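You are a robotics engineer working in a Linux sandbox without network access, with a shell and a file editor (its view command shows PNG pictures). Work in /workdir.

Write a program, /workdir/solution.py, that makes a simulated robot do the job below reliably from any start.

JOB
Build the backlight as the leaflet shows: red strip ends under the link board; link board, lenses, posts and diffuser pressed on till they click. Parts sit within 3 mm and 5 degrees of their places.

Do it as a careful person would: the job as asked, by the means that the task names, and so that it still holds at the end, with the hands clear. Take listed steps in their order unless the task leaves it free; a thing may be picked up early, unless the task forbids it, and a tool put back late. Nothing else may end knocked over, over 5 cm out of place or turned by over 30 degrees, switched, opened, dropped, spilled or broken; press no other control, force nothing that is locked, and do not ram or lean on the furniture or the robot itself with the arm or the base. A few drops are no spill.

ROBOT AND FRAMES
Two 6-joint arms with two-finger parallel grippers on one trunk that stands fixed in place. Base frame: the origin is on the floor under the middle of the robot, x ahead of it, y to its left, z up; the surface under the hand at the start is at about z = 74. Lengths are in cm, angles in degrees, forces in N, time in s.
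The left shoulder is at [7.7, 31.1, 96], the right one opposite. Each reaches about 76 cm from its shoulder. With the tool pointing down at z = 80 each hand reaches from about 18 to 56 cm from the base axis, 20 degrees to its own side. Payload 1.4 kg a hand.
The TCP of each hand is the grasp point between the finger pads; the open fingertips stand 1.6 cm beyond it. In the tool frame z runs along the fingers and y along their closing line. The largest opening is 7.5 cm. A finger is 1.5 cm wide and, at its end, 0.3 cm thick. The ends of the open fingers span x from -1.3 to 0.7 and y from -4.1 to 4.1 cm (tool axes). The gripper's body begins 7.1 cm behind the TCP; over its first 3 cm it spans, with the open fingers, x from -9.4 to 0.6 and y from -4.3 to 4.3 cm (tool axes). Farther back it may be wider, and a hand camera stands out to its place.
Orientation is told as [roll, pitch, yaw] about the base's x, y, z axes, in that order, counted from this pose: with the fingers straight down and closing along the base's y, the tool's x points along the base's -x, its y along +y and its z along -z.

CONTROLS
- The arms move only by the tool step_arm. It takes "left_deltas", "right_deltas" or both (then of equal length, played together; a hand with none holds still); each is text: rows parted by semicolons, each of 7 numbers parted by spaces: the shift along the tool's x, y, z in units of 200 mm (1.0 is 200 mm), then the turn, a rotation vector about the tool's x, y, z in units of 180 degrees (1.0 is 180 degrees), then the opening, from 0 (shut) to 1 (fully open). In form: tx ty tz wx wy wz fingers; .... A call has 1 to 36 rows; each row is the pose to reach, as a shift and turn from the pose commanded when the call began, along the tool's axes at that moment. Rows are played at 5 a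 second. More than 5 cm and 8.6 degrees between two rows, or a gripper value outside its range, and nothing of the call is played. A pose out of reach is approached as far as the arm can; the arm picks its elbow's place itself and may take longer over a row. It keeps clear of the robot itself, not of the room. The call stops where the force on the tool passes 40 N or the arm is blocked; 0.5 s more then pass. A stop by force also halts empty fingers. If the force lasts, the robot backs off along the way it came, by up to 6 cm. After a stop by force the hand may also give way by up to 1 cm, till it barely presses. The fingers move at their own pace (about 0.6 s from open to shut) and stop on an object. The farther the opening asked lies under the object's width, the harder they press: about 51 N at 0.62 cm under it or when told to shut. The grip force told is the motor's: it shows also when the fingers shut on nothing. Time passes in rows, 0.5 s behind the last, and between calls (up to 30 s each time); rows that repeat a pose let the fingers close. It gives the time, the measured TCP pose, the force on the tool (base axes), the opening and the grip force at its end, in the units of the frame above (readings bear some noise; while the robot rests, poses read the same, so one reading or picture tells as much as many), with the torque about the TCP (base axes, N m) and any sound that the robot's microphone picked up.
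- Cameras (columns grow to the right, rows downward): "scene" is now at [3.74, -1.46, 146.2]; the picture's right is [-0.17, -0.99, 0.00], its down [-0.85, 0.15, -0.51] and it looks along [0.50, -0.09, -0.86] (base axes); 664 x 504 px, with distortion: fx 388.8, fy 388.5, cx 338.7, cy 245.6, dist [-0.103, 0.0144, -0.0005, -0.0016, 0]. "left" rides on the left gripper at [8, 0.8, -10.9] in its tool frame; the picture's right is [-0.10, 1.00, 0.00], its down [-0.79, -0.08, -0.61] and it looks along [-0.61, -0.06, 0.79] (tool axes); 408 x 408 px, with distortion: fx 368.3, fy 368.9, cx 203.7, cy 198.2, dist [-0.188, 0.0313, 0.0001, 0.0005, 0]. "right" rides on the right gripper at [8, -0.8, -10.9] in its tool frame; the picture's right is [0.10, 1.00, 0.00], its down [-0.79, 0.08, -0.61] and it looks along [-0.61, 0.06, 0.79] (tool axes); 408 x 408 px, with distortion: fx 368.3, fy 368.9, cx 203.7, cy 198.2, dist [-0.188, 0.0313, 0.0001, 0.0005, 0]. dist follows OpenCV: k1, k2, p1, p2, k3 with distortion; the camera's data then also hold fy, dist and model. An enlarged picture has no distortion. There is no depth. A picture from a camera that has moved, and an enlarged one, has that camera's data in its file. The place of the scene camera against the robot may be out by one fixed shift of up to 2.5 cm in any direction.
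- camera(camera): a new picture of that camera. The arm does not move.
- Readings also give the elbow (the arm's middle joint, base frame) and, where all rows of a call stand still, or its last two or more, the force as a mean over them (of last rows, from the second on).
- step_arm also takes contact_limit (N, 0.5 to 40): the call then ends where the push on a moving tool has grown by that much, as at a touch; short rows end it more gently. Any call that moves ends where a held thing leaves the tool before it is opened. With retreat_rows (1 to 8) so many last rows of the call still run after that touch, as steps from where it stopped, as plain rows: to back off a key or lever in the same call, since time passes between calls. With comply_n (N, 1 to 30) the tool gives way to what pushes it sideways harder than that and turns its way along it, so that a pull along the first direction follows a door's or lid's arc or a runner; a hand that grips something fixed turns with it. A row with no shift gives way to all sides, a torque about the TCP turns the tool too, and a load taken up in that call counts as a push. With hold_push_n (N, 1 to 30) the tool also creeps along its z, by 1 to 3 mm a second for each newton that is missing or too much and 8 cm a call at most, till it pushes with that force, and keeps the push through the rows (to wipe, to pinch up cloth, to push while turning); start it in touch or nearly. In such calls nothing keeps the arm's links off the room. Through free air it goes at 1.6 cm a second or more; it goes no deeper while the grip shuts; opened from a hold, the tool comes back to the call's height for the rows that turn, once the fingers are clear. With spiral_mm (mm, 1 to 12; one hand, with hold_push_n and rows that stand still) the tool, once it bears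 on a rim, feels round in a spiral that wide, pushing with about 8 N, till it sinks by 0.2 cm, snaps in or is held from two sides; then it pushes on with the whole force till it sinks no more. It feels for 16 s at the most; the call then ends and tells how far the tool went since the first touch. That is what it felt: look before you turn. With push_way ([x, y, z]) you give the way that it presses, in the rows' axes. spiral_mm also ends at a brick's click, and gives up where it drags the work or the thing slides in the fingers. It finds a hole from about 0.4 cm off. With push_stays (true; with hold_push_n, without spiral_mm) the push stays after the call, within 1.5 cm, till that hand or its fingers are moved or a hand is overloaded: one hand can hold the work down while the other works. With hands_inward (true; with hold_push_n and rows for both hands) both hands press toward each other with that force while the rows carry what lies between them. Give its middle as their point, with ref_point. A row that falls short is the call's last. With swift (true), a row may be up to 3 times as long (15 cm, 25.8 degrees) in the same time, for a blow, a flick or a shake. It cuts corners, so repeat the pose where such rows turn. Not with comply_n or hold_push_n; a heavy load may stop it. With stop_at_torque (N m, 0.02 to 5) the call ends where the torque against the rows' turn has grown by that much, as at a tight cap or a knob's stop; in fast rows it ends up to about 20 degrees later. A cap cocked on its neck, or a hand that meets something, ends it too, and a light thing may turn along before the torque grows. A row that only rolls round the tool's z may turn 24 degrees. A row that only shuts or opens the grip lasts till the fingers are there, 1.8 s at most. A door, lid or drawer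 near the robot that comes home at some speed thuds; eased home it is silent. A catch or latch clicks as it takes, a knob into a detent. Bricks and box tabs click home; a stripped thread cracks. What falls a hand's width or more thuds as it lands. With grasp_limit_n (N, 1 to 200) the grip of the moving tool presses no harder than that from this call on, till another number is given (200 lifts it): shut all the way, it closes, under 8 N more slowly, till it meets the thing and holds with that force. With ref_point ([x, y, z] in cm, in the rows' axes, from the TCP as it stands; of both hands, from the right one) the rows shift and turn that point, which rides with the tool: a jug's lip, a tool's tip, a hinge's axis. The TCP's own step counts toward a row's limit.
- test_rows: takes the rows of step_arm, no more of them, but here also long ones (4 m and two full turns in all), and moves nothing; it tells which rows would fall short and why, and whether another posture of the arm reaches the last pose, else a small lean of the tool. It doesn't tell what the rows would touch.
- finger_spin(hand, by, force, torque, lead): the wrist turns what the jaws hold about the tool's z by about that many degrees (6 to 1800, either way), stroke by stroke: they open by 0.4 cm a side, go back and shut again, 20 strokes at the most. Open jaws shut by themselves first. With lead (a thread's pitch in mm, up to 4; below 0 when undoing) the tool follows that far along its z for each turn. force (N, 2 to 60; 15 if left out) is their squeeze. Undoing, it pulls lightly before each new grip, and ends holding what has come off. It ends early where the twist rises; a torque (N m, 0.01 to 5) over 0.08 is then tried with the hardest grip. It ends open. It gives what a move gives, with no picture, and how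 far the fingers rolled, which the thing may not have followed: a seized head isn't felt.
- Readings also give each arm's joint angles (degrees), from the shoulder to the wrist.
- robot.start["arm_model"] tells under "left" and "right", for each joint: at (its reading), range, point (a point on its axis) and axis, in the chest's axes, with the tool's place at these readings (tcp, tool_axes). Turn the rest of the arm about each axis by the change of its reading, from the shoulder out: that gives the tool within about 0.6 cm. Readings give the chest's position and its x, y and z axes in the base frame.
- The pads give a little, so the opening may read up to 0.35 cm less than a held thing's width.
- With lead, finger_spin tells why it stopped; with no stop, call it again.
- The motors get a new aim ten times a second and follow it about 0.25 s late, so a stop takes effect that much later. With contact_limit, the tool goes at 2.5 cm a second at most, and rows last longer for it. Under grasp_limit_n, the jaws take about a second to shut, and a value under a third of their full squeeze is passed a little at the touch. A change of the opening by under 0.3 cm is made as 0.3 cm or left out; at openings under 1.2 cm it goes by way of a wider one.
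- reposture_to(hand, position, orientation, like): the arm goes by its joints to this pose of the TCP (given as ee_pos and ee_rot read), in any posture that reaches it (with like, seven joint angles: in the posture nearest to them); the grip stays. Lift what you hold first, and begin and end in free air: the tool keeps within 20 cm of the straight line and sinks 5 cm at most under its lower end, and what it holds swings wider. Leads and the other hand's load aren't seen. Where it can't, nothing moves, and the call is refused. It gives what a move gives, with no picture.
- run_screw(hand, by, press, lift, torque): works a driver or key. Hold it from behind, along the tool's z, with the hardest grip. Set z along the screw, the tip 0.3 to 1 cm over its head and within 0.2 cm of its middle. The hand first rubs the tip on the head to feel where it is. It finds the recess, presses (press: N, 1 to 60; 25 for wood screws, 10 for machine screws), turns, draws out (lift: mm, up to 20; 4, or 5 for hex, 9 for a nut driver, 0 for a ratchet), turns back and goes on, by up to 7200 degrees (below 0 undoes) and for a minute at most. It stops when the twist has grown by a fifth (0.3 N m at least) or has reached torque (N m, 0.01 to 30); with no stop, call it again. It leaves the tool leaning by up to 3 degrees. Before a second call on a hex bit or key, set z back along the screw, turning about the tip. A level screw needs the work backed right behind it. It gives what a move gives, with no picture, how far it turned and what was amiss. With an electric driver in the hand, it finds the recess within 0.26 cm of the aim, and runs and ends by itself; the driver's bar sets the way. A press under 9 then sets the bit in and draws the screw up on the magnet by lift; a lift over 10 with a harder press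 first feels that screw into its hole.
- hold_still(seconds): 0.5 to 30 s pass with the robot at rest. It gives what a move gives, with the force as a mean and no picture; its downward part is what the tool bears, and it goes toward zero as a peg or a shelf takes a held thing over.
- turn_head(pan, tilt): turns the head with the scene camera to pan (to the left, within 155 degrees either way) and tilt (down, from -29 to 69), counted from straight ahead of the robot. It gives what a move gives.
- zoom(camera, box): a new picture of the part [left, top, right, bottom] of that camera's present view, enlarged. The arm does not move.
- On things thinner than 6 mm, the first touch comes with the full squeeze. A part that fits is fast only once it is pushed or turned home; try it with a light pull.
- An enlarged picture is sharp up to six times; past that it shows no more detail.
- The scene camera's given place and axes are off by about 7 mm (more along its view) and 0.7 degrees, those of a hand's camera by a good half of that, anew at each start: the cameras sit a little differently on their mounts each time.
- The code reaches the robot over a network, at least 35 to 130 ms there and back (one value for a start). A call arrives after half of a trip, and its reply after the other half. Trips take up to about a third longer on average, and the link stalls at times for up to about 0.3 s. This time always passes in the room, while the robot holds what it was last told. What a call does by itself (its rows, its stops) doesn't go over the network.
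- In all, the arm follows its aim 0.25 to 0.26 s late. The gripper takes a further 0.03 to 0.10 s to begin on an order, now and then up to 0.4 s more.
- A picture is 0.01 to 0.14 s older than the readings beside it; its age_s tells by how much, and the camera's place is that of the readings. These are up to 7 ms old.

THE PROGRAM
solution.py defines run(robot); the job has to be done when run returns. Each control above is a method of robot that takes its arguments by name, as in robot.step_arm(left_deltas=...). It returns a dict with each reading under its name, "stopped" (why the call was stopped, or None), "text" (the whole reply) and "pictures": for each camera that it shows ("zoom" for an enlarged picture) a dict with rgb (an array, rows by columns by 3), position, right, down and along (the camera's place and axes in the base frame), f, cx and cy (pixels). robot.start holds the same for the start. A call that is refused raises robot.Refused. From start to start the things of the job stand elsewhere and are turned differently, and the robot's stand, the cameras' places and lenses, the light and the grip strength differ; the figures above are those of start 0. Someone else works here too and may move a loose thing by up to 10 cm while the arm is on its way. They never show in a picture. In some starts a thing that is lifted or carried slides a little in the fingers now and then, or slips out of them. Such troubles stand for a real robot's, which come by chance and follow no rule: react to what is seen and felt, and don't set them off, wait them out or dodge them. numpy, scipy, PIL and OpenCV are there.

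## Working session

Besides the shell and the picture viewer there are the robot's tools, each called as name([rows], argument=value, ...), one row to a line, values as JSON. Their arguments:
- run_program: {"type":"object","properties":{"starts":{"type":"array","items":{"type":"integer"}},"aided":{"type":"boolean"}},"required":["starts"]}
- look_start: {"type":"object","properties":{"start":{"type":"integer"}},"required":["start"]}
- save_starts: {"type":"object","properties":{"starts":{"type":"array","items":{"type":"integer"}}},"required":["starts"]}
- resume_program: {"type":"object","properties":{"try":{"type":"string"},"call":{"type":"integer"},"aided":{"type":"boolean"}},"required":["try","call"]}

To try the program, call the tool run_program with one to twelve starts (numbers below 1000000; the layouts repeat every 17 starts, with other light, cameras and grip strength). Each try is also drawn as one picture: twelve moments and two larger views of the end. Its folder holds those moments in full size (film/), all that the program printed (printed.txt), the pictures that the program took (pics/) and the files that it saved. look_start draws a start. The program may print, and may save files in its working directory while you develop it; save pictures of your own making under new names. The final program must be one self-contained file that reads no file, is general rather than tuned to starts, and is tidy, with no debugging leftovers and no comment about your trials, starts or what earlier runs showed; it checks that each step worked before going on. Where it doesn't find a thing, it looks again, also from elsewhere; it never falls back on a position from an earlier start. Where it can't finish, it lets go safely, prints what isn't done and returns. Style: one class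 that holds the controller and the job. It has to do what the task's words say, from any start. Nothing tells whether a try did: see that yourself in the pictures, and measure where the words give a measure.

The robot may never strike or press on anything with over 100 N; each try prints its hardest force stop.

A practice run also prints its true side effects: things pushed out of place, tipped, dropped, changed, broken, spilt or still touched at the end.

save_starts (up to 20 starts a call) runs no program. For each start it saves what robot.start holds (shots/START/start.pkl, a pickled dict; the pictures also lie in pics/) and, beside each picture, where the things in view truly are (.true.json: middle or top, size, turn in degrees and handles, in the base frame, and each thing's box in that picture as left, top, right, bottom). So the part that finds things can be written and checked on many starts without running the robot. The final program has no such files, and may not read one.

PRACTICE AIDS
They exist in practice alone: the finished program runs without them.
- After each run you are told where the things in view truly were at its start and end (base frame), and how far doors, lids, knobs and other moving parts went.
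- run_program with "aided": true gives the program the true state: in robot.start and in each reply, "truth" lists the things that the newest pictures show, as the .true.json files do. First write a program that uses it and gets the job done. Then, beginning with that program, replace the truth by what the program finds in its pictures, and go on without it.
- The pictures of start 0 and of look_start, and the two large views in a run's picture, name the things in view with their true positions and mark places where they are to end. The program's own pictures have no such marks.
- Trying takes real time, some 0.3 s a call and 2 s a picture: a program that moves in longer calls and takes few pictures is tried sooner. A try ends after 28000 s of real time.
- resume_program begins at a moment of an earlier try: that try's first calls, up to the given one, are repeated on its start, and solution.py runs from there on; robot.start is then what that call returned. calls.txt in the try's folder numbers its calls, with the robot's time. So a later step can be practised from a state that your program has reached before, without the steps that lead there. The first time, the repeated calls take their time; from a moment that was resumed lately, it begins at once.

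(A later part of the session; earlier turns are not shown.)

```bash
cd /workdir; cat src/p2_models.py
```

```text
# ---------------------------------------------------------------- the parts
# Every part has its origin under its middle. The pan's socket is at its -x
# end and its label on its -y side; a strip's red end is at its -x end.

TABLE = 74.0
PAN_FLOOR, PAN_TOP, RIB_TOP, SOCKET_TOP = 0.42, 3.2, 1.08, 1.8
RIB_Y, SOCKET_X, SOCKET_Y = 4.21, -10.83, 1.7
STRIP_PINS, POST_PINS, LEDS = (-8.51, 7.02), (-5.01, 1.8, 8.62), (-5.97, -0.77, 4.42, 9.61)
STRIP_TOP, MAT_TOP = 0.18, 0.6
COVER_SPOTS = [(0, 0, 3.55), (0, 8.3, 4.45), (0, -8.3, 4.45), (13.3, 0, 4.45), (-13.3, 0, 4.45)]
FINGER_TIP = 1.6
PAD = np.array([(0.66, FINGER_TIP), (-0.5, FINGER_TIP), (-2.43, -0.8), (0.68, -0.8)])


def frame_sides(length, width, thickness):
    for side in (1, -1):
        yield span(0, length / 2), (side * (width / 2 - thickness), side * width / 2)
        yield (side * (length / 2 - thickness), side * length / 2), span(0, width / 2)


def hole(x, y, z, radius):
    return cone(x, y, span(z, 0.001), (radius, radius), DARK, shortest=0.05)


def pan_shape():
    solids = [box(span(0, 13.4), span(0, 8.4), (0, PAN_FLOOR)),
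              box(span(SOCKET_X, 0.75), span(0, 2.45), (PAN_FLOOR, SOCKET_TOP), DARK)]
    for xs, ys in frame_sides(27, 17, 0.26):
        wall = box(xs, ys, (PAN_FLOOR, PAN_TOP - 0.01), DARK, shortest=5, step=0.7)
        wall.edges = wall.edges[(abs(wall.edges[:, :3]) < (13.49, 8.49, 1)).all(axis=1)]
        solids += [wall, box(xs, ys, (PAN_TOP - 0.01, PAN_TOP), LIGHT, shortest=5, step=0.7)]
    for side in (1, -1):
        solids.append(box((-11.6, 11.2), span(side * RIB_Y, 0.55), (PAN_FLOOR, RIB_TOP)))
        solids.append(cone(SOCKET_X, side * SOCKET_Y, (SOCKET_TOP, SOCKET_TOP + 0.35), (0.245, 0.245), YELLOW))
        solids += [cone(x, side * RIB_Y, (RIB_TOP, RIB_TOP + 0.4), (0.2, 0.19), YELLOW) for x in STRIP_PINS]
    return shape(solids + [cone(x, 0, (PAN_FLOOR, PAN_FLOOR + 0.4), (0.255, 0.255), DARK) for x in POST_PINS])


def strip_shape():
    return shape([box(span(0, 11.5), span(0, 0.9), (0, STRIP_TOP), LIGHT, shortest=1, step=0.45),
                  box((-11.4, -10.12), span(0, 0.77), (STRIP_TOP, 0.7), RED)]
                 + [hole(x, 0, STRIP_TOP, 0.26) for x in STRIP_PINS]
                 + [cone(x, 0, (STRIP_TOP, STRIP_TOP + 0.13), (0.275, 0.275), YELLOW) for x in LEDS]
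                 + [cone(x, 0, (STRIP_TOP + 0.13, STRIP_TOP + 0.31), (0.26, 0.13)) for x in LEDS])


def board_shape():
    return shape([box(span(0, 0.8), span(0, 5.1), (0, 0.3), GREEN, shortest=1)]
                 + [box(span(0, 0.785), span(y, 0.85), (0.3, 1.08), LIGHT, creases=0.3) for y in (-4.18, 0, 4.18)]
                 + [hole(0, y, 0.3, 0.29) for y in (-SOCKET_Y, SOCKET_Y)])


def lens_shape():
    return shape([cone(0, 0, (0, 0.82), (0.9, 0.9), ANY, creases=1.0, sides=32),
                  cone(0, 0, (0.82, 1.05), (0.87, 0.5), sides=12)])


def post_shape():
    return shape([cone(0, 0, (0, 1.22), (0.65, 0.65), LIGHT, sides=24, step=0.15),
                  cone(0, 0, (1.22, 2.7), (0.45, 0.16), LIGHT, step=0.15)])


def diffuser_shape():
    return shape([box(span(0, 12.74), span(0, 7.74), (1.09, 1.1), LIGHT, step=0.7), box(span(0, 13), span(0, 8), (0.9, 1.09))]
                 + [box(xs, ys, (0, 2), DARK, shortest=5, step=0.7) for xs, ys in frame_sides(27.8, 17.8, 1.16)])


def finger_shape(side):
    """One finger, with the origin on the tool's z axis when it is shut."""
    def ring(z, back, thickness, front=0.67):
        return [(front, 0, z), (front, side * thickness, z), (back, side * 0.6 * thickness, z), (back, 0, z)]
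    end = solid(ring(-0.8, -2.43, 0.68), ring(FINGER_TIP, -0.5, 0.27), DARK, step=0.12)
    end.edges = end.edges[end.edges[:, 2] > -0.7]
    return shape([end, solid(ring(-7.5, -8, 3.7, 0.75), ring(-0.7, -2.5, 0.75, 0.75))])


RACK = [(span(-9.6, 0.6), span(0, 5)), (span(9.6, 0.6), span(0, 5)), (span(0, 9), span(0, 0.4))]
SHAPES = {"pan": pan_shape(), "strip": strip_shape(), "board": board_shape(), "lens": lens_shape(),
          "post": post_shape(), "diffuser": diffuser_shape(),
          "mat": shape([box(span(0, 12.5), span(0, 7.5), (0, MAT_TOP), BLACK, shortest=5, step=0.7)]),
          "rack": shape([box(*bar, (0, top), YELLOW, shortest=1.3, step=0.45) for bar, top in zip(RACK, (1.2, 1.2, 0.4))])}
COUNT = {"pan": 1, "diffuser": 1, "mat": 1, "rack": 1, "strip": 2, "board": 1, "lens": 8, "post": 3}
# The larger things as seen from above: at what height, and which colours fill which rectangles.
PATTERNS = {"pan": (2, [("light", [(span(0, 13.2), span(0, 8.2))])]),
            "diffuser": (1.3, [("white", [(span(0, 12.6), span(0, 7.6))])]),
            "mat": (0.6, [("dark", [(span(0, 12.5), span(0, 7.5))])]),
            "rack": (0.9, [("wood", RACK)]),
            "strip": (0.2, [("white", [((-10, 11.5), span(0, 0.8))]), ("red", [(span(-10.75, 0.6), span(0, 0.7))])]),
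            "board": (0.3, [("green", [(span(0, 0.7), span(y, 1.1)) for y in (-2.1, 2.1)])])}
FINGERS = {side: finger_shape(side) for side in (1, -1)}
PALM = shape([box((-9.4, 1.2), span(0, 12), (-10, -6.3))])
GRIPPER = shape([box((-10, 1.2), span(0, 6.4), (-25, -6.6)), box((1, 10), span(0, 3), (-14, -9))])
LIMBS = [shape([box(span(0, 5.5), span(0, 5.5), (-5, length + 5))]) for length in (UPPER_ARM, norm(FOREARM), WRIST)]
PAN_MOUTH = shape([box(span(0, 13.5), span(0, 8.5), (PAN_TOP - 0.01, PAN_TOP))])
PLATE = shape([box((-17, 14.6), span(0, 42), (88, 91))])


def right_way_up(picture, camera, where):
    """Whether a lens shows its dark hole just when its pose says so."""
    face = carry(where, 0.5 * Z) + 0.45 * Z
    rings = face + np.array([0.2, 0.65])[:, None, None] * turns(15)[:, :3, 0]
    inner, outer = np.median(sample(picture.smooth, project(picture, carry(inverse(camera), rings)))[..., 1], axis=1)
    return abs(where[2, 2]) < 0.8 or (inner < 0.86 * outer) == (where[2, 2] < 0)


def seats():
    """The leaflet's steps: each part's kind and its place in the pan's frame."""
    steps = [("strip", (0, side * RIB_Y, RIB_TOP)) for side in (1, -1)] + [("board", (SOCKET_X, 0, SOCKET_TOP))]
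    steps += [("lens", (x, side * RIB_Y, RIB_TOP + STRIP_TOP)) for side in (1, -1) for x in LEDS]
    steps += [("post", (x, 0, PAN_FLOOR)) for x in POST_PINS] + [("diffuser", (0, 0, PAN_TOP - 0.9))]
    return [Record(kind=kind, local=pose(place), thing=None) for kind, place in steps]


@functools.lru_cache(maxsize=None)
def turns(step):
    return np.array([pose(axes=spin(degrees * Z)) for degrees in range(0, 360, step)])


SYMMETRY = {"strip": turns(360), "board": turns(180), "diffuser": turns(180), "lens": turns(15), "post": turns(15)}
ROUND = {"lens": (0.9, 0.82, 1.05), "post": (0.65, 1.22, 2.7)}    # radius, height of the cylinder, whole height
# From what tilt a part that is let go falls safely upright, onto its side, or upside down.
SAFE_TILT = {"strip": (45, 0, 0), "board": (42, 15, 0), "diffuser": (5, 0, 0), "lens": (36, 14, 14), "post": (24, 13, 0)}
# How high over its seat a part begins to be guided, and how hard it may have to be pressed.
ENTRY = {"strip": 0.25, "board": 0.27, "lens": 0.25, "post": 0.3, "diffuser": 0.75}
PUSH = {"strip": 5, "board": 34, "lens": 18, "post": 30, "diffuser": 5}


# ---------------------------------------------------------------- heights

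CELL, MAP_CORNER, MAP_SIZE = 0.2, np.array([0.0, -90.0]), np.array([480, 900])


def cell_of(points):
    return np.clip(np.rint((points[..., :2] - MAP_CORNER) / CELL).astype(int), 0, MAP_SIZE - 1)


def height_at(heights, points):
    cells = cell_of(points)
    return heights[cells[..., 0], cells[..., 1]]


def stamp(heights, body, where, margin=0.1):
    """Raises a map of heights to the top of a shape."""
    for piece in body.solids:
        corners = carry(where, piece.corners)
        low, high = cell_of(corners.min(axis=0) - margin), cell_of(corners.max(axis=0) + margin) + 1
        normals = piece.normals @ where[:3, :3].T
        spots = MAP_CORNER + CELL * np.moveaxis(np.mgrid[low[0]:high[0], low[1]:high[1]], 0, -1)
        room = piece.offsets + normals @ where[:3, 3] + margin * norm(normals[:, :2]) - spots @ normals[:, :2].T
        rise = np.where(abs(normals[:, 2]) < 1e-6, 1e-6, normals[:, 2])
        top = np.minimum((room / rise)[..., rise > 0].min(axis=-1), corners[:, 2].max())
        patch = heights[low[0]:high[0], low[1]:high[1]]
        patch[:] = np.where(top >= (room / rise)[..., rise < 0].max(axis=-1), np.maximum(patch, top), patch)
    return heights


def clearance(heights, tools, points):
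    """How far points that ride with each tool pose stay above the heights."""
    spots = carry_each(tools, points)
    return (spots[..., 2] - height_at(heights, spots)).min(axis=-1)


def beds(kind, places, heights):
    """How high a part would lie at each place, lengthwise along its x; infinite where it would not lie safely."""
    width, length = np.sort(abs(SHAPES[kind].corners[:, :2]).max(axis=0)) + 1.4
    xs = np.arange(-length, length, CELL if kind == "strip" else 0.6)
    under = np.array([height_at(heights, carry_each(places, xs[:, None] * X + y * Y))
                      for y in np.linspace(-width, width, int(2 * width) + 1)])
    level = under.max(axis=(0, 2))
    borne = under > level[:, None] - 0.08
    if kind == "strip":    # it may bridge two edges
        safe = np.all([borne[..., abs(xs - end) < 3].any(axis=2) for end in (-7.3, 7.3)], axis=(0, 1))
    else:
        safe = borne.all(axis=(0, 2)) & (abs(abs(level - TABLE - MAT_TOP / 2) - MAT_TOP / 2) < 0.1)
    return np.where(safe & (level < TABLE + PAN_TOP + 0.2), level, np.inf)


def settle(body, where, heights):
    """Lowers a shape onto the heights and lets it tip, with its middle kept over one spot."""
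    for _ in range(3):
        middle = carry(where, body.middle)
        points = carry(where, body.points) - middle
        needs = height_at(heights, middle + points) - points[:, 2]
        level, *slope = linprog((1, 0, 0), -np.c_[np.ones(len(points)), points[:, :2]], -needs,
                                bounds=[(None, None), (-0.3, 0.3), (-0.3, 0.3)]).x
        axes = swing(Z, np.array([-slope[0], -slope[1], 1])) @ where[:3, :3]
        where = pose((*middle[:2], level) - axes @ body.middle, axes)
        if norm(slope) < 0.15:
            break
    return where


# ---------------------------------------------------------------- grasps

@functools.lru_cache(maxsize=None)
def finger_points(opening, closed=None):
    """Points round both fingers, with room to spare that grows away from their tips."""
    points = []
    for back in (0, 0.3, 0.7, 1.2, 1.8, 2.4, 3.3, 4.3, 5.5, 7, 8.7):
        spare = 0.1 * back
        outer = opening / 2 + np.interp(back, (0, 2.4, 8.7), (0.35, 0.85, 3.0)) + spare
        points += [(x, side * y, FINGER_TIP - back) for side in (1, -1)
                   for x in np.linspace(0.67 + spare, -0.5 - 0.8 * back - spare, 4)
                   for y in np.linspace((closed or opening) / 2 + 0.15, outer, 3)]
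    return np.array(points)


BODY_POINTS = np.array([*itertools.product(np.linspace(-10, 1.2, 9), np.linspace(-5, 5, 9), (-6.6,)),
                        *itertools.product(np.linspace(2, 9.8, 5), np.linspace(-2.8, 2.8, 5), (-9.2, -12.8)),
                        *itertools.product((-10, -4, 1.2), (-6.4, 0, 6.4), (-10, -13, -16, -19, -22))])


def hand_points(opening, closed=None):
    return np.vstack([finger_points(opening, closed), BODY_POINTS])


def hits_plate(tools, points):
    """Whether points that ride with each tool pose come near the plate that the arms stand on."""
    x, y, z = np.moveaxis(carry_each(tools, points), -1, 0)
    spare = np.where((points[:, 0] > 1.5) & (points[:, 2] < -9), 0.8, 2.3)    # the camera may come nearer than the rest
    return ((x < 14.6 + spare) & (abs(y) < 43.5) & (abs(z - 89.7) < 2 + spare)).any(axis=-1)


def leaning_pad(lean):
    """A tool that closes along y and leans about it, with the lowest part of its pads at the origin."""
    axes = spin(-lean * Y) @ DOWN
    mix = np.stack(np.meshgrid(np.linspace(0, 1, 41), np.linspace(0, 1, 41)), -1).reshape(-1, 2, 1)
    flat = ((PAD[0] + mix[:, 0] * (PAD[1] - PAD[0])) * (1 - mix[:, 1])
            + (PAD[3] + mix[:, 0] * (PAD[2] - PAD[3])) * mix[:, 1])
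    spots = np.insert(flat, 1, 0, axis=1) @ axes.T
    lowest = spots[:, 2].min()
    return pose((-np.average(spots[:, 0], weights=np.maximum(lowest + 0.5 - spots[:, 2], 0)), 0, -lowest), axes)


LEANING_PADS = np.array([leaning_pad(lean) for lean in range(-48, 79, 6)])


def handles(kind, where):
    """Where a part can be pinched, in its own frame.

    Each handle is the point for the lowest part of the pads, the closing line, the way
    up, the width, how far above the point the pads may stay, and a cost.
    """
    up = where[2, :3]
    if kind in ROUND:
        radius, height, whole = ROUND[kind]
        level = unit(np.cross(up, Z) + 1e-6 * X)
        if abs(up[2]) > 0.7:
            point, up = (0.17 * Z, Z) if up[2] > 0 else ((height + 0.05) * Z, -Z)
            return [(point, spin(degrees * Z) @ level, up, 2 * radius, 0.22, 0) for degrees in range(0, 180, 15)]
        side = np.cross(Z, level)
        return [(height / 2 * Z - (radius - 0.17) * up, level, up, 2 * radius, 0.18, 0),
                (whole / 2 * Z - (radius - 0.17) * side, Z, side, whole, 0.1, 5)]
    if kind == "strip":
        return ([((x, 0, -0.37), Y, Z, 1.8, 0.4, (x / 4) ** 2) for x in np.arange(-7.5, 8, 1.5)]
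                + [((-10.76, y, 0.27), X, Z, 1.28, 0.06, 8 + 4 * abs(y)) for y in (0, -0.35, 0.35)])
    if kind == "board":
        side = X * np.sign(up[0] + 1e-6)
        return [handle for y in (0, -4.18, 4.18) for handle in
                [((0, y, 0.15), X, Z, 1.6, 0.25, abs(y)), ((0, y, 0.55) - 0.6 * side, Z, side, 1.1, 0.25, 2 + abs(y))]
                + [((x, y, 0.4), Y, Z, 1.72, 0.12, 3 + abs(y) + 4 * abs(x)) for x in (0, -0.35, 0.35)]]
    return ([((x, y, 1.25), Y, Z, 1.16, 0.2, abs(x) / 3) for x in (0, -4, 4, -8, 8) for y in (-8.32, 8.32)]
            + [((x, y, 1.25), X, Z, 1.16, 0.2, 2 + abs(y) / 3) for y in (0, -4, 4) for x in (-13.32, 13.32)])


def grasps(kind, where, heights):
    """All tool poses that can pinch a part among the heights round it."""
    found, all_heights = [], stamp(heights.copy(), SHAPES[kind], where)
    for point, line, up, width, slack, cost in handles(kind, where):
        slant = abs(where[2, :3] @ line)
        if slant > 0.3:
            continue
        tools = np.concatenate([where @ pose(point, np.array([np.cross(way, up), way, up]).T) @ LEANING_PADS
                                for way in (line, -line)])
        tools = tools[(tools[:, 2, 2] < -0.6) & (clearance(all_heights, tools, BODY_POINTS) > 0.3)]
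        for extra, aside, squeeze in ((1.4, 0, 0), (0.8, 0, 1), (0.45, 0, 3), (0.6, 0.3, 6), (0.6, -0.3, 6)):
            moved = shifted(tools, aside * where[:3, :3] @ np.cross(line, up))
            rises = np.maximum(0.02 - clearance(heights, moved, finger_points(width + extra, width)), 0)
            fits = rises <= slack
            found += [Record(hold=inverse(where) @ shifted(tool, rise * Z), width=width, opening=width + extra,
                             cost=cost + squeeze + 3 * rise + 6 * slant, thin=rise > 0.25)
                      for tool, rise in zip(moved[fits], rises[fits])]
            tools = tools[~fits]
    return found


def poises(kind, hold, opening):
    """Ways to set a held part down at the origin, lengthwise along x: the tool's pose, the part's pose at rest, a cost."""
    body, found = SHAPES[kind], []
    for lean in range(-36, 49, 6):
        leaning = pose(axes=spin(-lean * Y) @ DOWN) @ inverse(hold)
        up = leaning[2, :3]
        stable = [Z, unit(up * (1, kind in ROUND, 0) + 1e-6 * X), -Z]
        for flips, (way, limit) in enumerate(zip(stable, SAFE_TILT[kind])):
            part = pose(axes=spin(np.clip(90 - angle(leaning[:3, :3] @ way, Y), -12, 12) * X)) @ leaning
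            tilt = angle(part[2, :3], way)
            if tilt >= limit:
                continue
            corners = carry(part, body.corners)
            foot = corners[corners[:, 2].argmin()]
            rest = pose(foot, swing(part[:3, :3] @ way, Z)) @ pose(-foot) @ part
            lowest = min(foot[2], carry(part @ hold, hand_points(opening))[:, 2].min() - 0.03)
            rest[2, 3] += lowest - carry(rest, body.corners)[:, 2].min()
            middle = carry(rest, body.middle)
            fall = carry(part, body.middle)[2] - middle[2]
            if fall < 0.75:
                lengthwise = heading(rest[:3, int(kind == "board")])
                origin = pose(axes=spin(-lengthwise * Z)) @ pose((-middle[0], -middle[1], -lowest))
                found.append(Record(tool=origin @ part @ hold, rest=origin @ rest, flips=flips,
                                    cost=16 * flips + 3 * (tilt / limit) ** 2 + 6 * max(fall, 0)))
    return sorted(found, key=lambda poise: poise.cost)


def strain(hand, joints, tools):
    """A cost for each posture: infinite out of reach, high near a joint's limit or at a steep lean."""
    margin = joint_margin(joints)
    cost = (np.degrees(np.arccos(np.clip(-tools[..., 2, 2], -1, 1))) / 22) ** 2 + (joints[..., 5] / 90) ** 2
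    cost += 12 / np.maximum(margin + 1, 0.1) + (np.maximum(joints[..., 0] - 50, 0) / 12) ** 2
    cost += (np.maximum(58 - joints[..., 2], 0) / 18) ** 2    # a stretched arm is hard to set finely
    cost += (np.maximum(joints[..., 2] - 148, 0) / 3) ** 2    # a folded one comes near itself
    return np.where((margin > 1.5) & (joints[..., 0] < 75) & (SIDE[hand] * tools[..., 1, 3] < 24), cost, np.inf)
```

```bash
cd /workdir; cat src/p3_base.py
```

```text
# ---------------------------------------------------------------- the robot

FULL_OPENING = 7.5
STIFFNESS = np.array([1.3, 1.25, 1.5, 0.2, 0.2, 0.2])      # N m per degree
TRAIL = np.array([[0.16, 0.95, 0.33, 0.35, 0.37, 0.33], [0.18, 0.73, 0.3, 0.28, 0.37, 0.3]])    # of a joint, either way
# A joint truly stands off its reading by an offset, by flex under weight, by backlash, and by a drifting rest.
JOINT_ERROR_MEAN = np.array([[0] * 6, [0, 0.05, 0.05, 0.38, 0.2, 0], [0.13, 0.04, 0, 0.02, 0.05, 0.06], [0] * 6])
JOINT_ERROR_SPREAD = np.array([[0.7, 0.7, 0.9, 1.7, 1.4, 2.0], [0.01, 0.03, 0.08, 0.2, 0.5, 0.3],
                               [0.06, 0.03, 0.03, 0.04, 0.05, 0.06], [0.08, 0.06, 0.06, 0.12, 0.12, 0.15]])
BASE_SPREAD = np.array([0.9, 0.4, 0.5, 0.2, 0.6, 0.1])
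# Doubts, as spreads of a pose: of a loose part that is not quite where it was, and of a held one.
ASTRAY = np.array([0.6, 0.6, 0.25, 6, 6, 10])
CREPT, SLID = np.array([0.03, 0.01, 0.03, 0.2, 0.6, 0.2]), np.array([0.35, 0.03, 0.35, 2, 10, 2])
DETOUR, DRAG = 8, 5.0    # cost of setting a part down on its way; length of a drag
PARKED = {"left": pose((26, 43, 100), DOWN), "right": pose((18, -55, 100), spin(-60 * Z) @ DOWN)}
ASIDE = {"left": np.array([38, 30, 92.0]), "right": np.array([36, -50, 92.0])}    # where a hand waits with a part
CLEAR_SPOT = np.array([38.0, 0.0, 0.0])    # a path that would meet something is bent toward this spot
CRUISE, APPROACH = TABLE + 6, 4.6          # lowest height on the way across; height of the first look over a goal
FARTHEST = 81.0                            # no hand gets to a part that lies farther ahead
HOVER = 0.55                               # height over its entry at which a part is lined up
SIGHT = np.array([-0.45, 0.0, 0.89])       # tool axes: where a hand camera sees well, just ahead of the fingers
TILES = [[u, v, u + 224, v + 170] for v in (100, 250) for u in (30, 235, 440)]    # of the scene camera's view


class Backlight:
    """Controller and job. One Kalman filter holds the errors of arms and cameras and the poses of all parts."""

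    def __init__(self, robot):
        self.robot = robot
        self.reply = robot.start
        self.clicks = 0
        self.covariance = np.zeros((0, 0))
        self.nodes, self.numbers = [], itertools.count()
        self.head = self.pan = None
        self.ground = np.full(MAP_SIZE, TABLE, np.float32)
        self.bare, self.beyond = np.zeros((2, *MAP_SIZE), bool)
        self.arms = {hand: self.new_arm(hand) for hand in SIDE}
        self.seats = seats()
        self.setbacks, self.rolls = [], itertools.cycle((0, 70, -70))
        self.up_to_date = self.oriented = self.closed = False

    def note(self, text):
        print(f"{self.reply['time_s']:4.0f} s  {text}")

    def call(self, control, **arguments):
        """Calls a control of the robot, keeps its readings and listens for clicks."""
        try:
            reply = getattr(self.robot, control)(**arguments)
        except self.robot.Refused as refusal:
            raise RuntimeError(f"{control} was refused: {refusal}") from refusal
        heard = str(reply.get("heard"))
        self.clicks += ("snap" in heard or "click" in heard) - ("pop" in heard)
        if "left_ee_pos" in reply:
            self.reply = reply
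        return reply

    def attempt(self, step, *arguments):
        """Tries a step and notes what goes wrong in it. Tells whether it went through."""
        try:
            step(*arguments)
        except RuntimeError as mishap:
            self.note(mishap)
            return False
        return True

    # ------------------------------------------------------------ what is known

    def new_node(self, kind, covariance, **fields):
        old, size = len(self.covariance), len(covariance)
        self.covariance = np.pad(self.covariance, (0, size))
        self.covariance[old:, old:] = covariance
        node = Record(number=next(self.numbers), kind=kind, slots=np.arange(old, old + size), **fields)
        self.nodes.append(node)
        return node

    def new_thing(self, kind, local, spread, parent=None):
        return self.new_node(kind, np.diag(np.square(spread)), local=local, parent=parent)

    def new_arm(self, hand):
        tool = self.read_tool(hand)
        joints = solve_joints(hand, tool)
        base = self.new_thing("base", pose(shoulder(hand)), BASE_SPREAD)
        arm = self.new_node("arm", np.diag(JOINT_ERROR_SPREAD.ravel() ** 2), hand=hand, parent=base, joints=joints,
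                            aim=joints, aim_known=True, errors=JOINT_ERROR_MEAN.copy(), slack=np.zeros(6),
                            trail=TRAIL.copy(), opening=FULL_OPENING, grasp=None)
        arm.lens = prepare(self.robot.start["pictures"][hand])
        arm.mount = inverse(tool) @ arm.lens.told
        arm.camera = self.new_thing("camera", arm.mount, [0.3] * 3 + [0.35] * 3, arm)
        return arm

    def forget(self, node):
        keep = np.setdiff1d(np.arange(len(self.covariance)), node.slots)
        self.covariance = self.covariance[np.ix_(keep, keep)]
        self.nodes.remove(node)
        for other in self.nodes:
            other.slots = np.searchsorted(keep, other.slots)

    def loosen(self, node, spread):
        self.covariance[node.slots, node.slots] += np.square(spread)

    def reattach(self, thing, parent, where, spread):
        """Gives a thing a new parent and a pose (in the base frame) that owes nothing to earlier pictures."""
        thing.parent, thing.local = parent, inverse(self.where(parent)) @ where
        self.covariance[thing.slots, :] = self.covariance[:, thing.slots] = 0
        self.loosen(thing, spread)

    def tie(self, thing, witness):
        """A thing on the table whose place was told by a camera or a hand shares that one's error."""
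        point = thing.local[:3, 3]
        sight = point - self.where(witness)[:3, 3] if witness.kind == "camera" else Z
        rows = self.sensitivity(witness, point)
        rows[:3] -= np.outer(sight / sight[2], rows[2])
        rows[3:5] = 0
        shared = rows @ self.covariance
        self.covariance[thing.slots, :] += shared
        self.covariance[:, thing.slots] += shared.T
        self.covariance[np.ix_(thing.slots, thing.slots)] += shared @ rows.T

    def error_terms(self, arm, joints):
        return np.array([np.ones(6), weight_torques(arm.hand, joints), arm.slack, np.ones(6)])

    def joint_errors(self, arm, joints):
        return (arm.errors * self.error_terms(arm, joints)).sum(axis=0)

    def footing(self, arm):
        """Takes the arm's nominal poses to true ones."""
        return arm.parent.local @ pose(-shoulder(arm.hand))

    def true_joints(self, arm, tools):
        return solve_joints(arm.hand, inverse(self.footing(arm)) @ tools)

    def motor_joints(self, arm, tool):
        """The joint readings at which the tool truly has this pose."""
        joints = self.true_joints(arm, tool)
        return joints - self.joint_errors(arm, joints)

    def where(self, node):
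        if node is None:
            return np.eye(4)
        if node.kind == "arm":
            return self.footing(node) @ forward(node.hand, node.joints + self.joint_errors(node, node.joints))
        return self.where(node.parent) @ node.local

    def sensitivity(self, node, point):
        """How a node moves, as a twist about a point, with each unknown of the filter."""
        rows = np.zeros((6, len(self.covariance)))
        while node is not None:
            if node.kind == "arm":
                points, axes, _ = linkage(node.hand, node.joints + self.joint_errors(node, node.joints))
                columns = twist_columns(axes, carry(self.footing(node), points), point)
                rows[:, node.slots] = np.hstack([columns * term for term in self.error_terms(node, node.joints)])
            else:
                axes = self.where(node.parent)[:3, :3]
                rows[:3, node.slots[:3]] = axes
                rows[:, node.slots[3:]] = twist_columns(axes.T, self.where(node)[:3, 3], point)
            node = node.parent
        return rows

    def absorb(self, fit):
        self.loosen(fit.node, fit.doubt)
        gain = self.covariance @ fit.sensitivity.T @ np.linalg.inv(np.eye(6) + fit.information @ fit.spread)
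        change = gain @ fit.pull
        self.covariance -= gain @ fit.information @ fit.sensitivity @ self.covariance
        self.covariance = (self.covariance + self.covariance.T) / 2
        for node in self.nodes:
            if node.kind == "arm":
                node.errors += change[node.slots].reshape(4, 6)
            else:
                node.local = nudged(node.local, change[node.slots])

    # ------------------------------------------------------------ looking

    def things(self, *kinds):
        return [node for node in self.nodes if node.kind in (kinds or SHAPES)]

    def fingers(self, arm, nearer=0.0):
        half = self.reply[arm.hand + "_width"] / 2 - nearer
        return [(FINGERS[side], self.where(arm) @ pose(side * half * Y)) for side in (1, -1)]

    def robot_shapes(self, camera):
        """The shapes of the robot that may hide something from a camera."""
        if camera is not self.head:
            return self.fingers(camera.parent, 0.04) + [(PALM, self.where(camera.parent))]
        found = [(PLATE, np.eye(4))]
        for arm in self.arms.values():
            points = carry(self.footing(arm), linkage(arm.hand, arm.joints)[0])
            found += [(limb, pose(a, swing(Z, b - a))) for limb, a, b in zip(LIMBS, points[1:], points[2:])]
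            found += self.fingers(arm) + [(GRIPPER, self.where(arm))]
        return found

    def screens(self, picture, node):
        """The shapes that may stand between the camera and a thing."""
        eye, found = self.where(picture.camera)[:3, 3], self.robot_shapes(picture.camera)
        sight = unit(self.where(node)[:3, 3] - eye)
        for thing in self.things():
            body, where = SHAPES[thing.kind], self.where(thing)
            if thing is not node and norm(np.cross(where[:3, 3] - eye, sight)) < body.radius + SHAPES[node.kind].radius:
                found.append((body, where))
        return found

    def compare(self, picture, node, doubt=0, body=None, where=None):
        """Matches a node with a picture; doubt is a spread added to its own for this search."""
        finger = body is not None
        body, where = (body, where) if finger else (SHAPES[node.kind], self.where(node))
        camera = self.where(picture.camera) @ picture.turned
        if not inside(picture, project(picture, carry(inverse(camera) @ where, body.edges[::5, :3]))).any():
            return None
        rows = self.sensitivity(node, where[:3, 3]) - self.sensitivity(picture.camera, where[:3, 3])
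        doubt = np.zeros(len(node.slots)) + doubt
        own = rows[:, node.slots] * doubt
        spread = rows @ self.covariance @ rows.T + own @ own.T + np.diag([0.015] * 3 + [0.06] * 3) ** 2
        fit = match(picture, camera, body, where, spread, [] if finger else self.screens(picture, node))
        if fit:
            fit.node, fit.doubt, fit.sensitivity, fit.spread = node, doubt, rows, spread
            if node.kind == "lens" and node.parent is None and not right_way_up(picture, camera, nudged(where, fit.twist)):
                fit.share *= 0.6
        return fit

    def observe(self, picture, node, doubt=0, least=0.62, **finger):
        """Takes in what a picture shows of a node. Tells whether it is there, or None where it is out of sight."""
        fit = self.compare(picture, node, doubt, **finger)
        if not fit or fit.count < 24:
            return None
        if fit.share < least or fit.surprise > 30:
            return False
        self.absorb(fit)
        return True

    def snap(self, arm, point=None, half=95):
        """A picture of a hand's camera: its whole view, or enlarged round a point."""
        if point is None:
            picture = self.call("camera", camera=arm.hand)["pictures"][arm.hand]
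        else:
            pixel = project(arm.lens, carry(inverse(self.where(arm.camera)), point))
            pixel = np.clip(pixel, half, arm.lens.size - 1 - half).astype(int).tolist()
            box_ = [middle + side * half for side in (-1, 1) for middle in pixel]
            picture = self.call("zoom", camera=arm.hand, box=box_)["pictures"]["zoom"]
        picture = prepare(picture)
        picture.camera, picture.turned = arm.camera, np.eye(4)
        return picture

    def take_in(self, picture, but=None):
        """Observes the things in a picture, the large ones first, and drops small ones that are plainly not there."""
        for thing in sorted(self.things(), key=lambda thing: (thing is not self.pan, -SHAPES[thing.kind].radius)):
            if thing is not but and self.observe(picture, thing) is False and thing.kind in ROUND and not thing.parent:
                if self.observe(picture, thing, ASTRAY, least=0.7) is False:
                    self.forget(thing)
                    self.up_to_date &= self.missing(thing.kind) <= 0

    def look_at(self, arm, thing, point=None, half=95):
        """Takes in a new picture, with one thing last. Tells whether that one is there, or None."""
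        picture = self.snap(arm, point, half)
        self.take_in(picture, thing)
        return picture, self.observe(picture, thing)

    # ------------------------------------------------------------ moving

    def read_tool(self, hand):
        turn = Rotation.from_euler("xyz", self.reply[hand + "_ee_rot"], degrees=True).as_matrix()
        return pose(self.reply[hand + "_ee_pos"], turn @ DOWN)

    def track(self, arm, joints):
        """Takes new joint readings: backlash is taken up, and the drifting errors lose their memory."""
        change = joints - arm.joints
        arm.joints, arm.slack = joints, np.clip(arm.slack - change / 0.2, -1, 1)
        kept = np.exp(-np.minimum(abs(change), 0.5) / 3 - norm(change) / 40)
        slots = arm.slots[-6:]
        arm.errors[-1] *= kept
        self.covariance[slots, :] *= kept[:, None]
        self.covariance[:, slots] *= kept
        self.covariance[slots, slots] += (1 - kept ** 2) * JOINT_ERROR_SPREAD[-1] ** 2

    def play(self, arm, path):
        """Plays joint aims, one to a row."""
        for first in range(0, len(path), 36):
            rows, back = path[first:first + 36], inverse(forward(arm.hand, arm.aim))
            steps = [back @ forward(arm.hand, joints) for joints in rows]
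            numbers = [(*step[:3, 3] / 20, *spin_of(step) / 180, arm.opening / FULL_OPENING) for step in steps]
            text = ";".join(" ".join(f"{number:.6f}" for number in row) for row in numbers)
            reply = self.call("step_arm", **{arm.hand + "_deltas": text})
            stop = reply["stopped"] or ("out of reach" in reply["text"] and "a pose is out of reach")
            joints = solve_joints(arm.hand, self.read_tool(arm.hand))
            if len(rows) > 1:
                self.track(arm, joints - rows[-1] + rows[-2])
            self.track(arm, joints)
            arm.aim = rows[-1]
            if stop:
                arm.aim, arm.aim_known = joints, False
                raise RuntimeError(f"the {arm.hand} arm stopped: {stop}")

    def rows_along(self, arm, corners, pace=1.0):
        """Rows along a line of joint aims, easing in and out."""
        corners = np.array([arm.aim, *corners])
        tools = [forward(arm.hand, joints) for joints in corners]
        lengths = [max(norm(b[:3, 3] - a[:3, 3]) / 4.2, norm(spin_of(inverse(a) @ b)) / 7.4, abs(step).max() / 9, 1e-6)
                   for a, b, step in zip(tools, tools[1:], np.diff(corners, axis=0))]
        along = np.r_[0, np.cumsum(lengths)] / pace
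        count = int(np.ceil(along[-1] + min(2, 3 * along[-1])))
        speeds = np.minimum(1, 0.35 * np.minimum(np.arange(count) + 1, count - np.arange(count)))
        while speeds.sum() < along[-1] and count > 1:
            speeds = np.insert(speeds, len(speeds) // 2, 1)
        marks = np.cumsum(speeds) / speeds.sum() * along[-1]
        return list(np.array([np.interp(marks, along, column) for column in corners.T]).T)

    def reach(self, arm, goal, via=(), pace=1.0, free=True):
        """Brings the joint readings to a goal, aiming past it by what each joint trails."""
        before, last_leg = arm.joints, goal - (via[-1] if len(via) else arm.joints)
        way = (last_leg > 0).astype(int)
        ahead = arm.trail[way, range(6)]
        aim = np.where(abs(last_leg) > 0.04, goal + np.sign(last_leg) * ahead, goal if len(via) else arm.aim)
        rows = self.rows_along(arm, np.clip([*via, aim], JOINT_LOW + 0.3, JOINT_HIGH - 0.3), pace)
        self.play(arm, rows + rows[-1:])
        if free and not len(via):
            slid = (arm.joints - before) * np.sign(last_leg) > 0.08
            surplus = np.clip((arm.aim - arm.joints) * np.sign(last_leg), -0.3, TRAIL[0] + 0.7) - ahead
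            arm.trail[way, range(6)] += np.where(slid, 0.3 * surplus, 0.6 * np.maximum(surplus, 0) * (abs(last_leg) > 0.04))

    def glide(self, arm, tool, pace=0.6, free=True):
        """A straight move of the tool to a true pose."""
        start = self.where(arm)
        twist = twist_to(tool, start)
        count = int(norm(twist[:3]) / 3)
        via = [self.motor_joints(arm, nudged(start, twist * k / (count + 1))) for k in range(1, count + 1)]
        self.reach(arm, self.motor_joints(arm, tool), via, pace, free)

    def bulk(self, arm):
        """Points round a hand and what it holds, in the tool's frame."""
        if not arm.grasp:
            return hand_points(arm.opening)
        thing = arm.grasp.thing
        return np.vstack([hand_points(arm.grasp.width), carry(thing.local, SHAPES[thing.kind].points)])

    def travel(self, arm, tool):
        """Up, across and down to a true pose, round the robot's plate and the tall things."""
        self.regain_aim(arm)
        start, goal = self.true_joints(arm, np.array([self.where(arm), tool]))
        count, points = int(abs(goal - start).max() / 6) + 1, self.bulk(arm)
        step = twist_to(tool, self.where(arm))
        if norm(step * (1, 1, 0, 0.2, 0.2, 0.2)) < 2:
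            return self.glide(arm, tool) if norm(step) > 0.01 else None
        tools = self.footing(arm) @ [forward(arm.hand, joints) for joints in np.linspace(start, goal, count + 1)]
        tools[:, 2, 3] = np.linspace(tools[0, 2, 3], tools[-1, 2, 3], count + 1)
        lifts = np.maximum(CRUISE - carry_each(tools, points)[..., 2].min(axis=1), 0)
        tools[:, 2, 3] += lifts
        ways, bends = unit((CLEAR_SPOT - tools[:, :3, 3]) * (1, 0.5, 0)), np.zeros(count + 1)
        for _ in range(14):
            bent = shifted(tools, ways * bends[:, None])
            bends[1:-1] += (hits_plate(bent, points) | (clearance(self.ground, bent, points) < 0))[1:-1]
        bends[1:-1] = np.max([bends[1:-1] + 1.5 * (bends[1:-1] > 0), bends[:-2] - 1, bends[2:] - 1], axis=0)
        via = [self.motor_joints(arm, step) for step in shifted(tools, ways * bends[:, None])]
        return self.reach(arm, self.motor_joints(arm, tool), via[int(lifts[0] < 0.3):len(via) - int(lifts[-1] < 0.3)])

    def park(self, arm):
        """Takes a hand out of the way of the other one and of the scene camera."""
        now, goal = self.where(arm), PARKED[arm.hand]
        if arm.grasp:
            turn = heading(ASIDE[arm.hand] - shoulder(arm.hand)) - SIDE[arm.hand] * arm.joints[0]
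            goal = pose(ASIDE[arm.hand], spin(turn * Z) @ now[:3, :3])
        if norm(goal[:3, 3] - now[:3, 3]) > 4:
            self.travel(arm, goal)

    def park_both(self):
        for arm in self.arms.values():
            self.park(arm)

    def go(self, arm, tool):
        """Travels to a true pose, with the other hand out of the way."""
        for other in self.arms.values():
            if other is not arm:
                self.park(other)
        self.travel(arm, tool)

    def regain_aim(self, arm):
        """After a stop the robot's own aim is unknown; a move by joints, in free air, sets it anew."""
        if not arm.aim_known:
            joints = np.clip(arm.joints, JOINT_LOW + 2, JOINT_HIGH - 2)
            tool = shifted(forward(arm.hand, joints), 0.5 * Z)
            turn = Rotation.from_matrix(tool[:3, :3] @ DOWN).as_euler("xyz", degrees=True)
            self.call("reposture_to", hand=arm.hand, position=tool[:3, 3].tolist(), orientation=turn.tolist(),
                      like=list(self.reply[arm.hand + "_joint angles"]))
            arm.aim, arm.aim_known = solve_joints(arm.hand, tool), True
            self.track(arm, solve_joints(arm.hand, self.read_tool(arm.hand)))

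    def grip(self, arm, opening, rows=4):
        arm.opening = float(np.clip(opening, 0, FULL_OPENING))
        self.play(arm, [arm.aim] * rows)
        return self.reply[arm.hand + "_width"]

    def levers(self, arm, point):
        points, axes, _ = linkage(arm.hand, arm.joints + self.joint_errors(arm, arm.joints))
        return twist_columns(axes, carry(self.footing(arm), points), point)

    def trim(self, arm, point, shift, turn):
        """A small level shift of a point and a turn about the vertical, by the wrist alone."""
        rows = self.levers(arm, point)[[0, 1, 5], 3:] * [[1], [1], [0.1]]
        change = np.linalg.solve(rows.T @ rows + 1e-4 * np.eye(3), rows.T @ (shift[0], shift[1], 0.1 * turn))
        self.reach(arm, arm.joints + np.r_[0, 0, 0, change])

    def lowered(self, arm, where, drop):
        """Where a pose that rides with the hand gets to when the shoulder alone lowers it."""
        lever = self.levers(arm, where[:3, 3])[:, 1]
        return nudged(where, -drop * lever / lever[2])

    def lower(self, arm, point, drop):
        """Lowers a point by the shoulder alone: that way no joint can run ahead of another."""
        self.reach(arm, arm.joints - np.eye(6)[1] * drop / self.levers(arm, point)[2, 1], pace=0.4, free=False)

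    def loaded(self, arm, force):
        """How far the soft joints must aim past their places for the fingertips to press down with a force."""
        lever = self.levers(arm, carry(self.where(arm), 1.3 * Z))[2]
        bends = -force * lever * 180 / np.pi / 100 / STIFFNESS
        return bends + np.clip(bends, -TRAIL[0], TRAIL[1])

    def push(self, arm, force, rows=3):
        path = self.rows_along(arm, [arm.joints + self.loaded(arm, force)], 0.5)
        self.play(arm, path + path[-1:] * rows)
```

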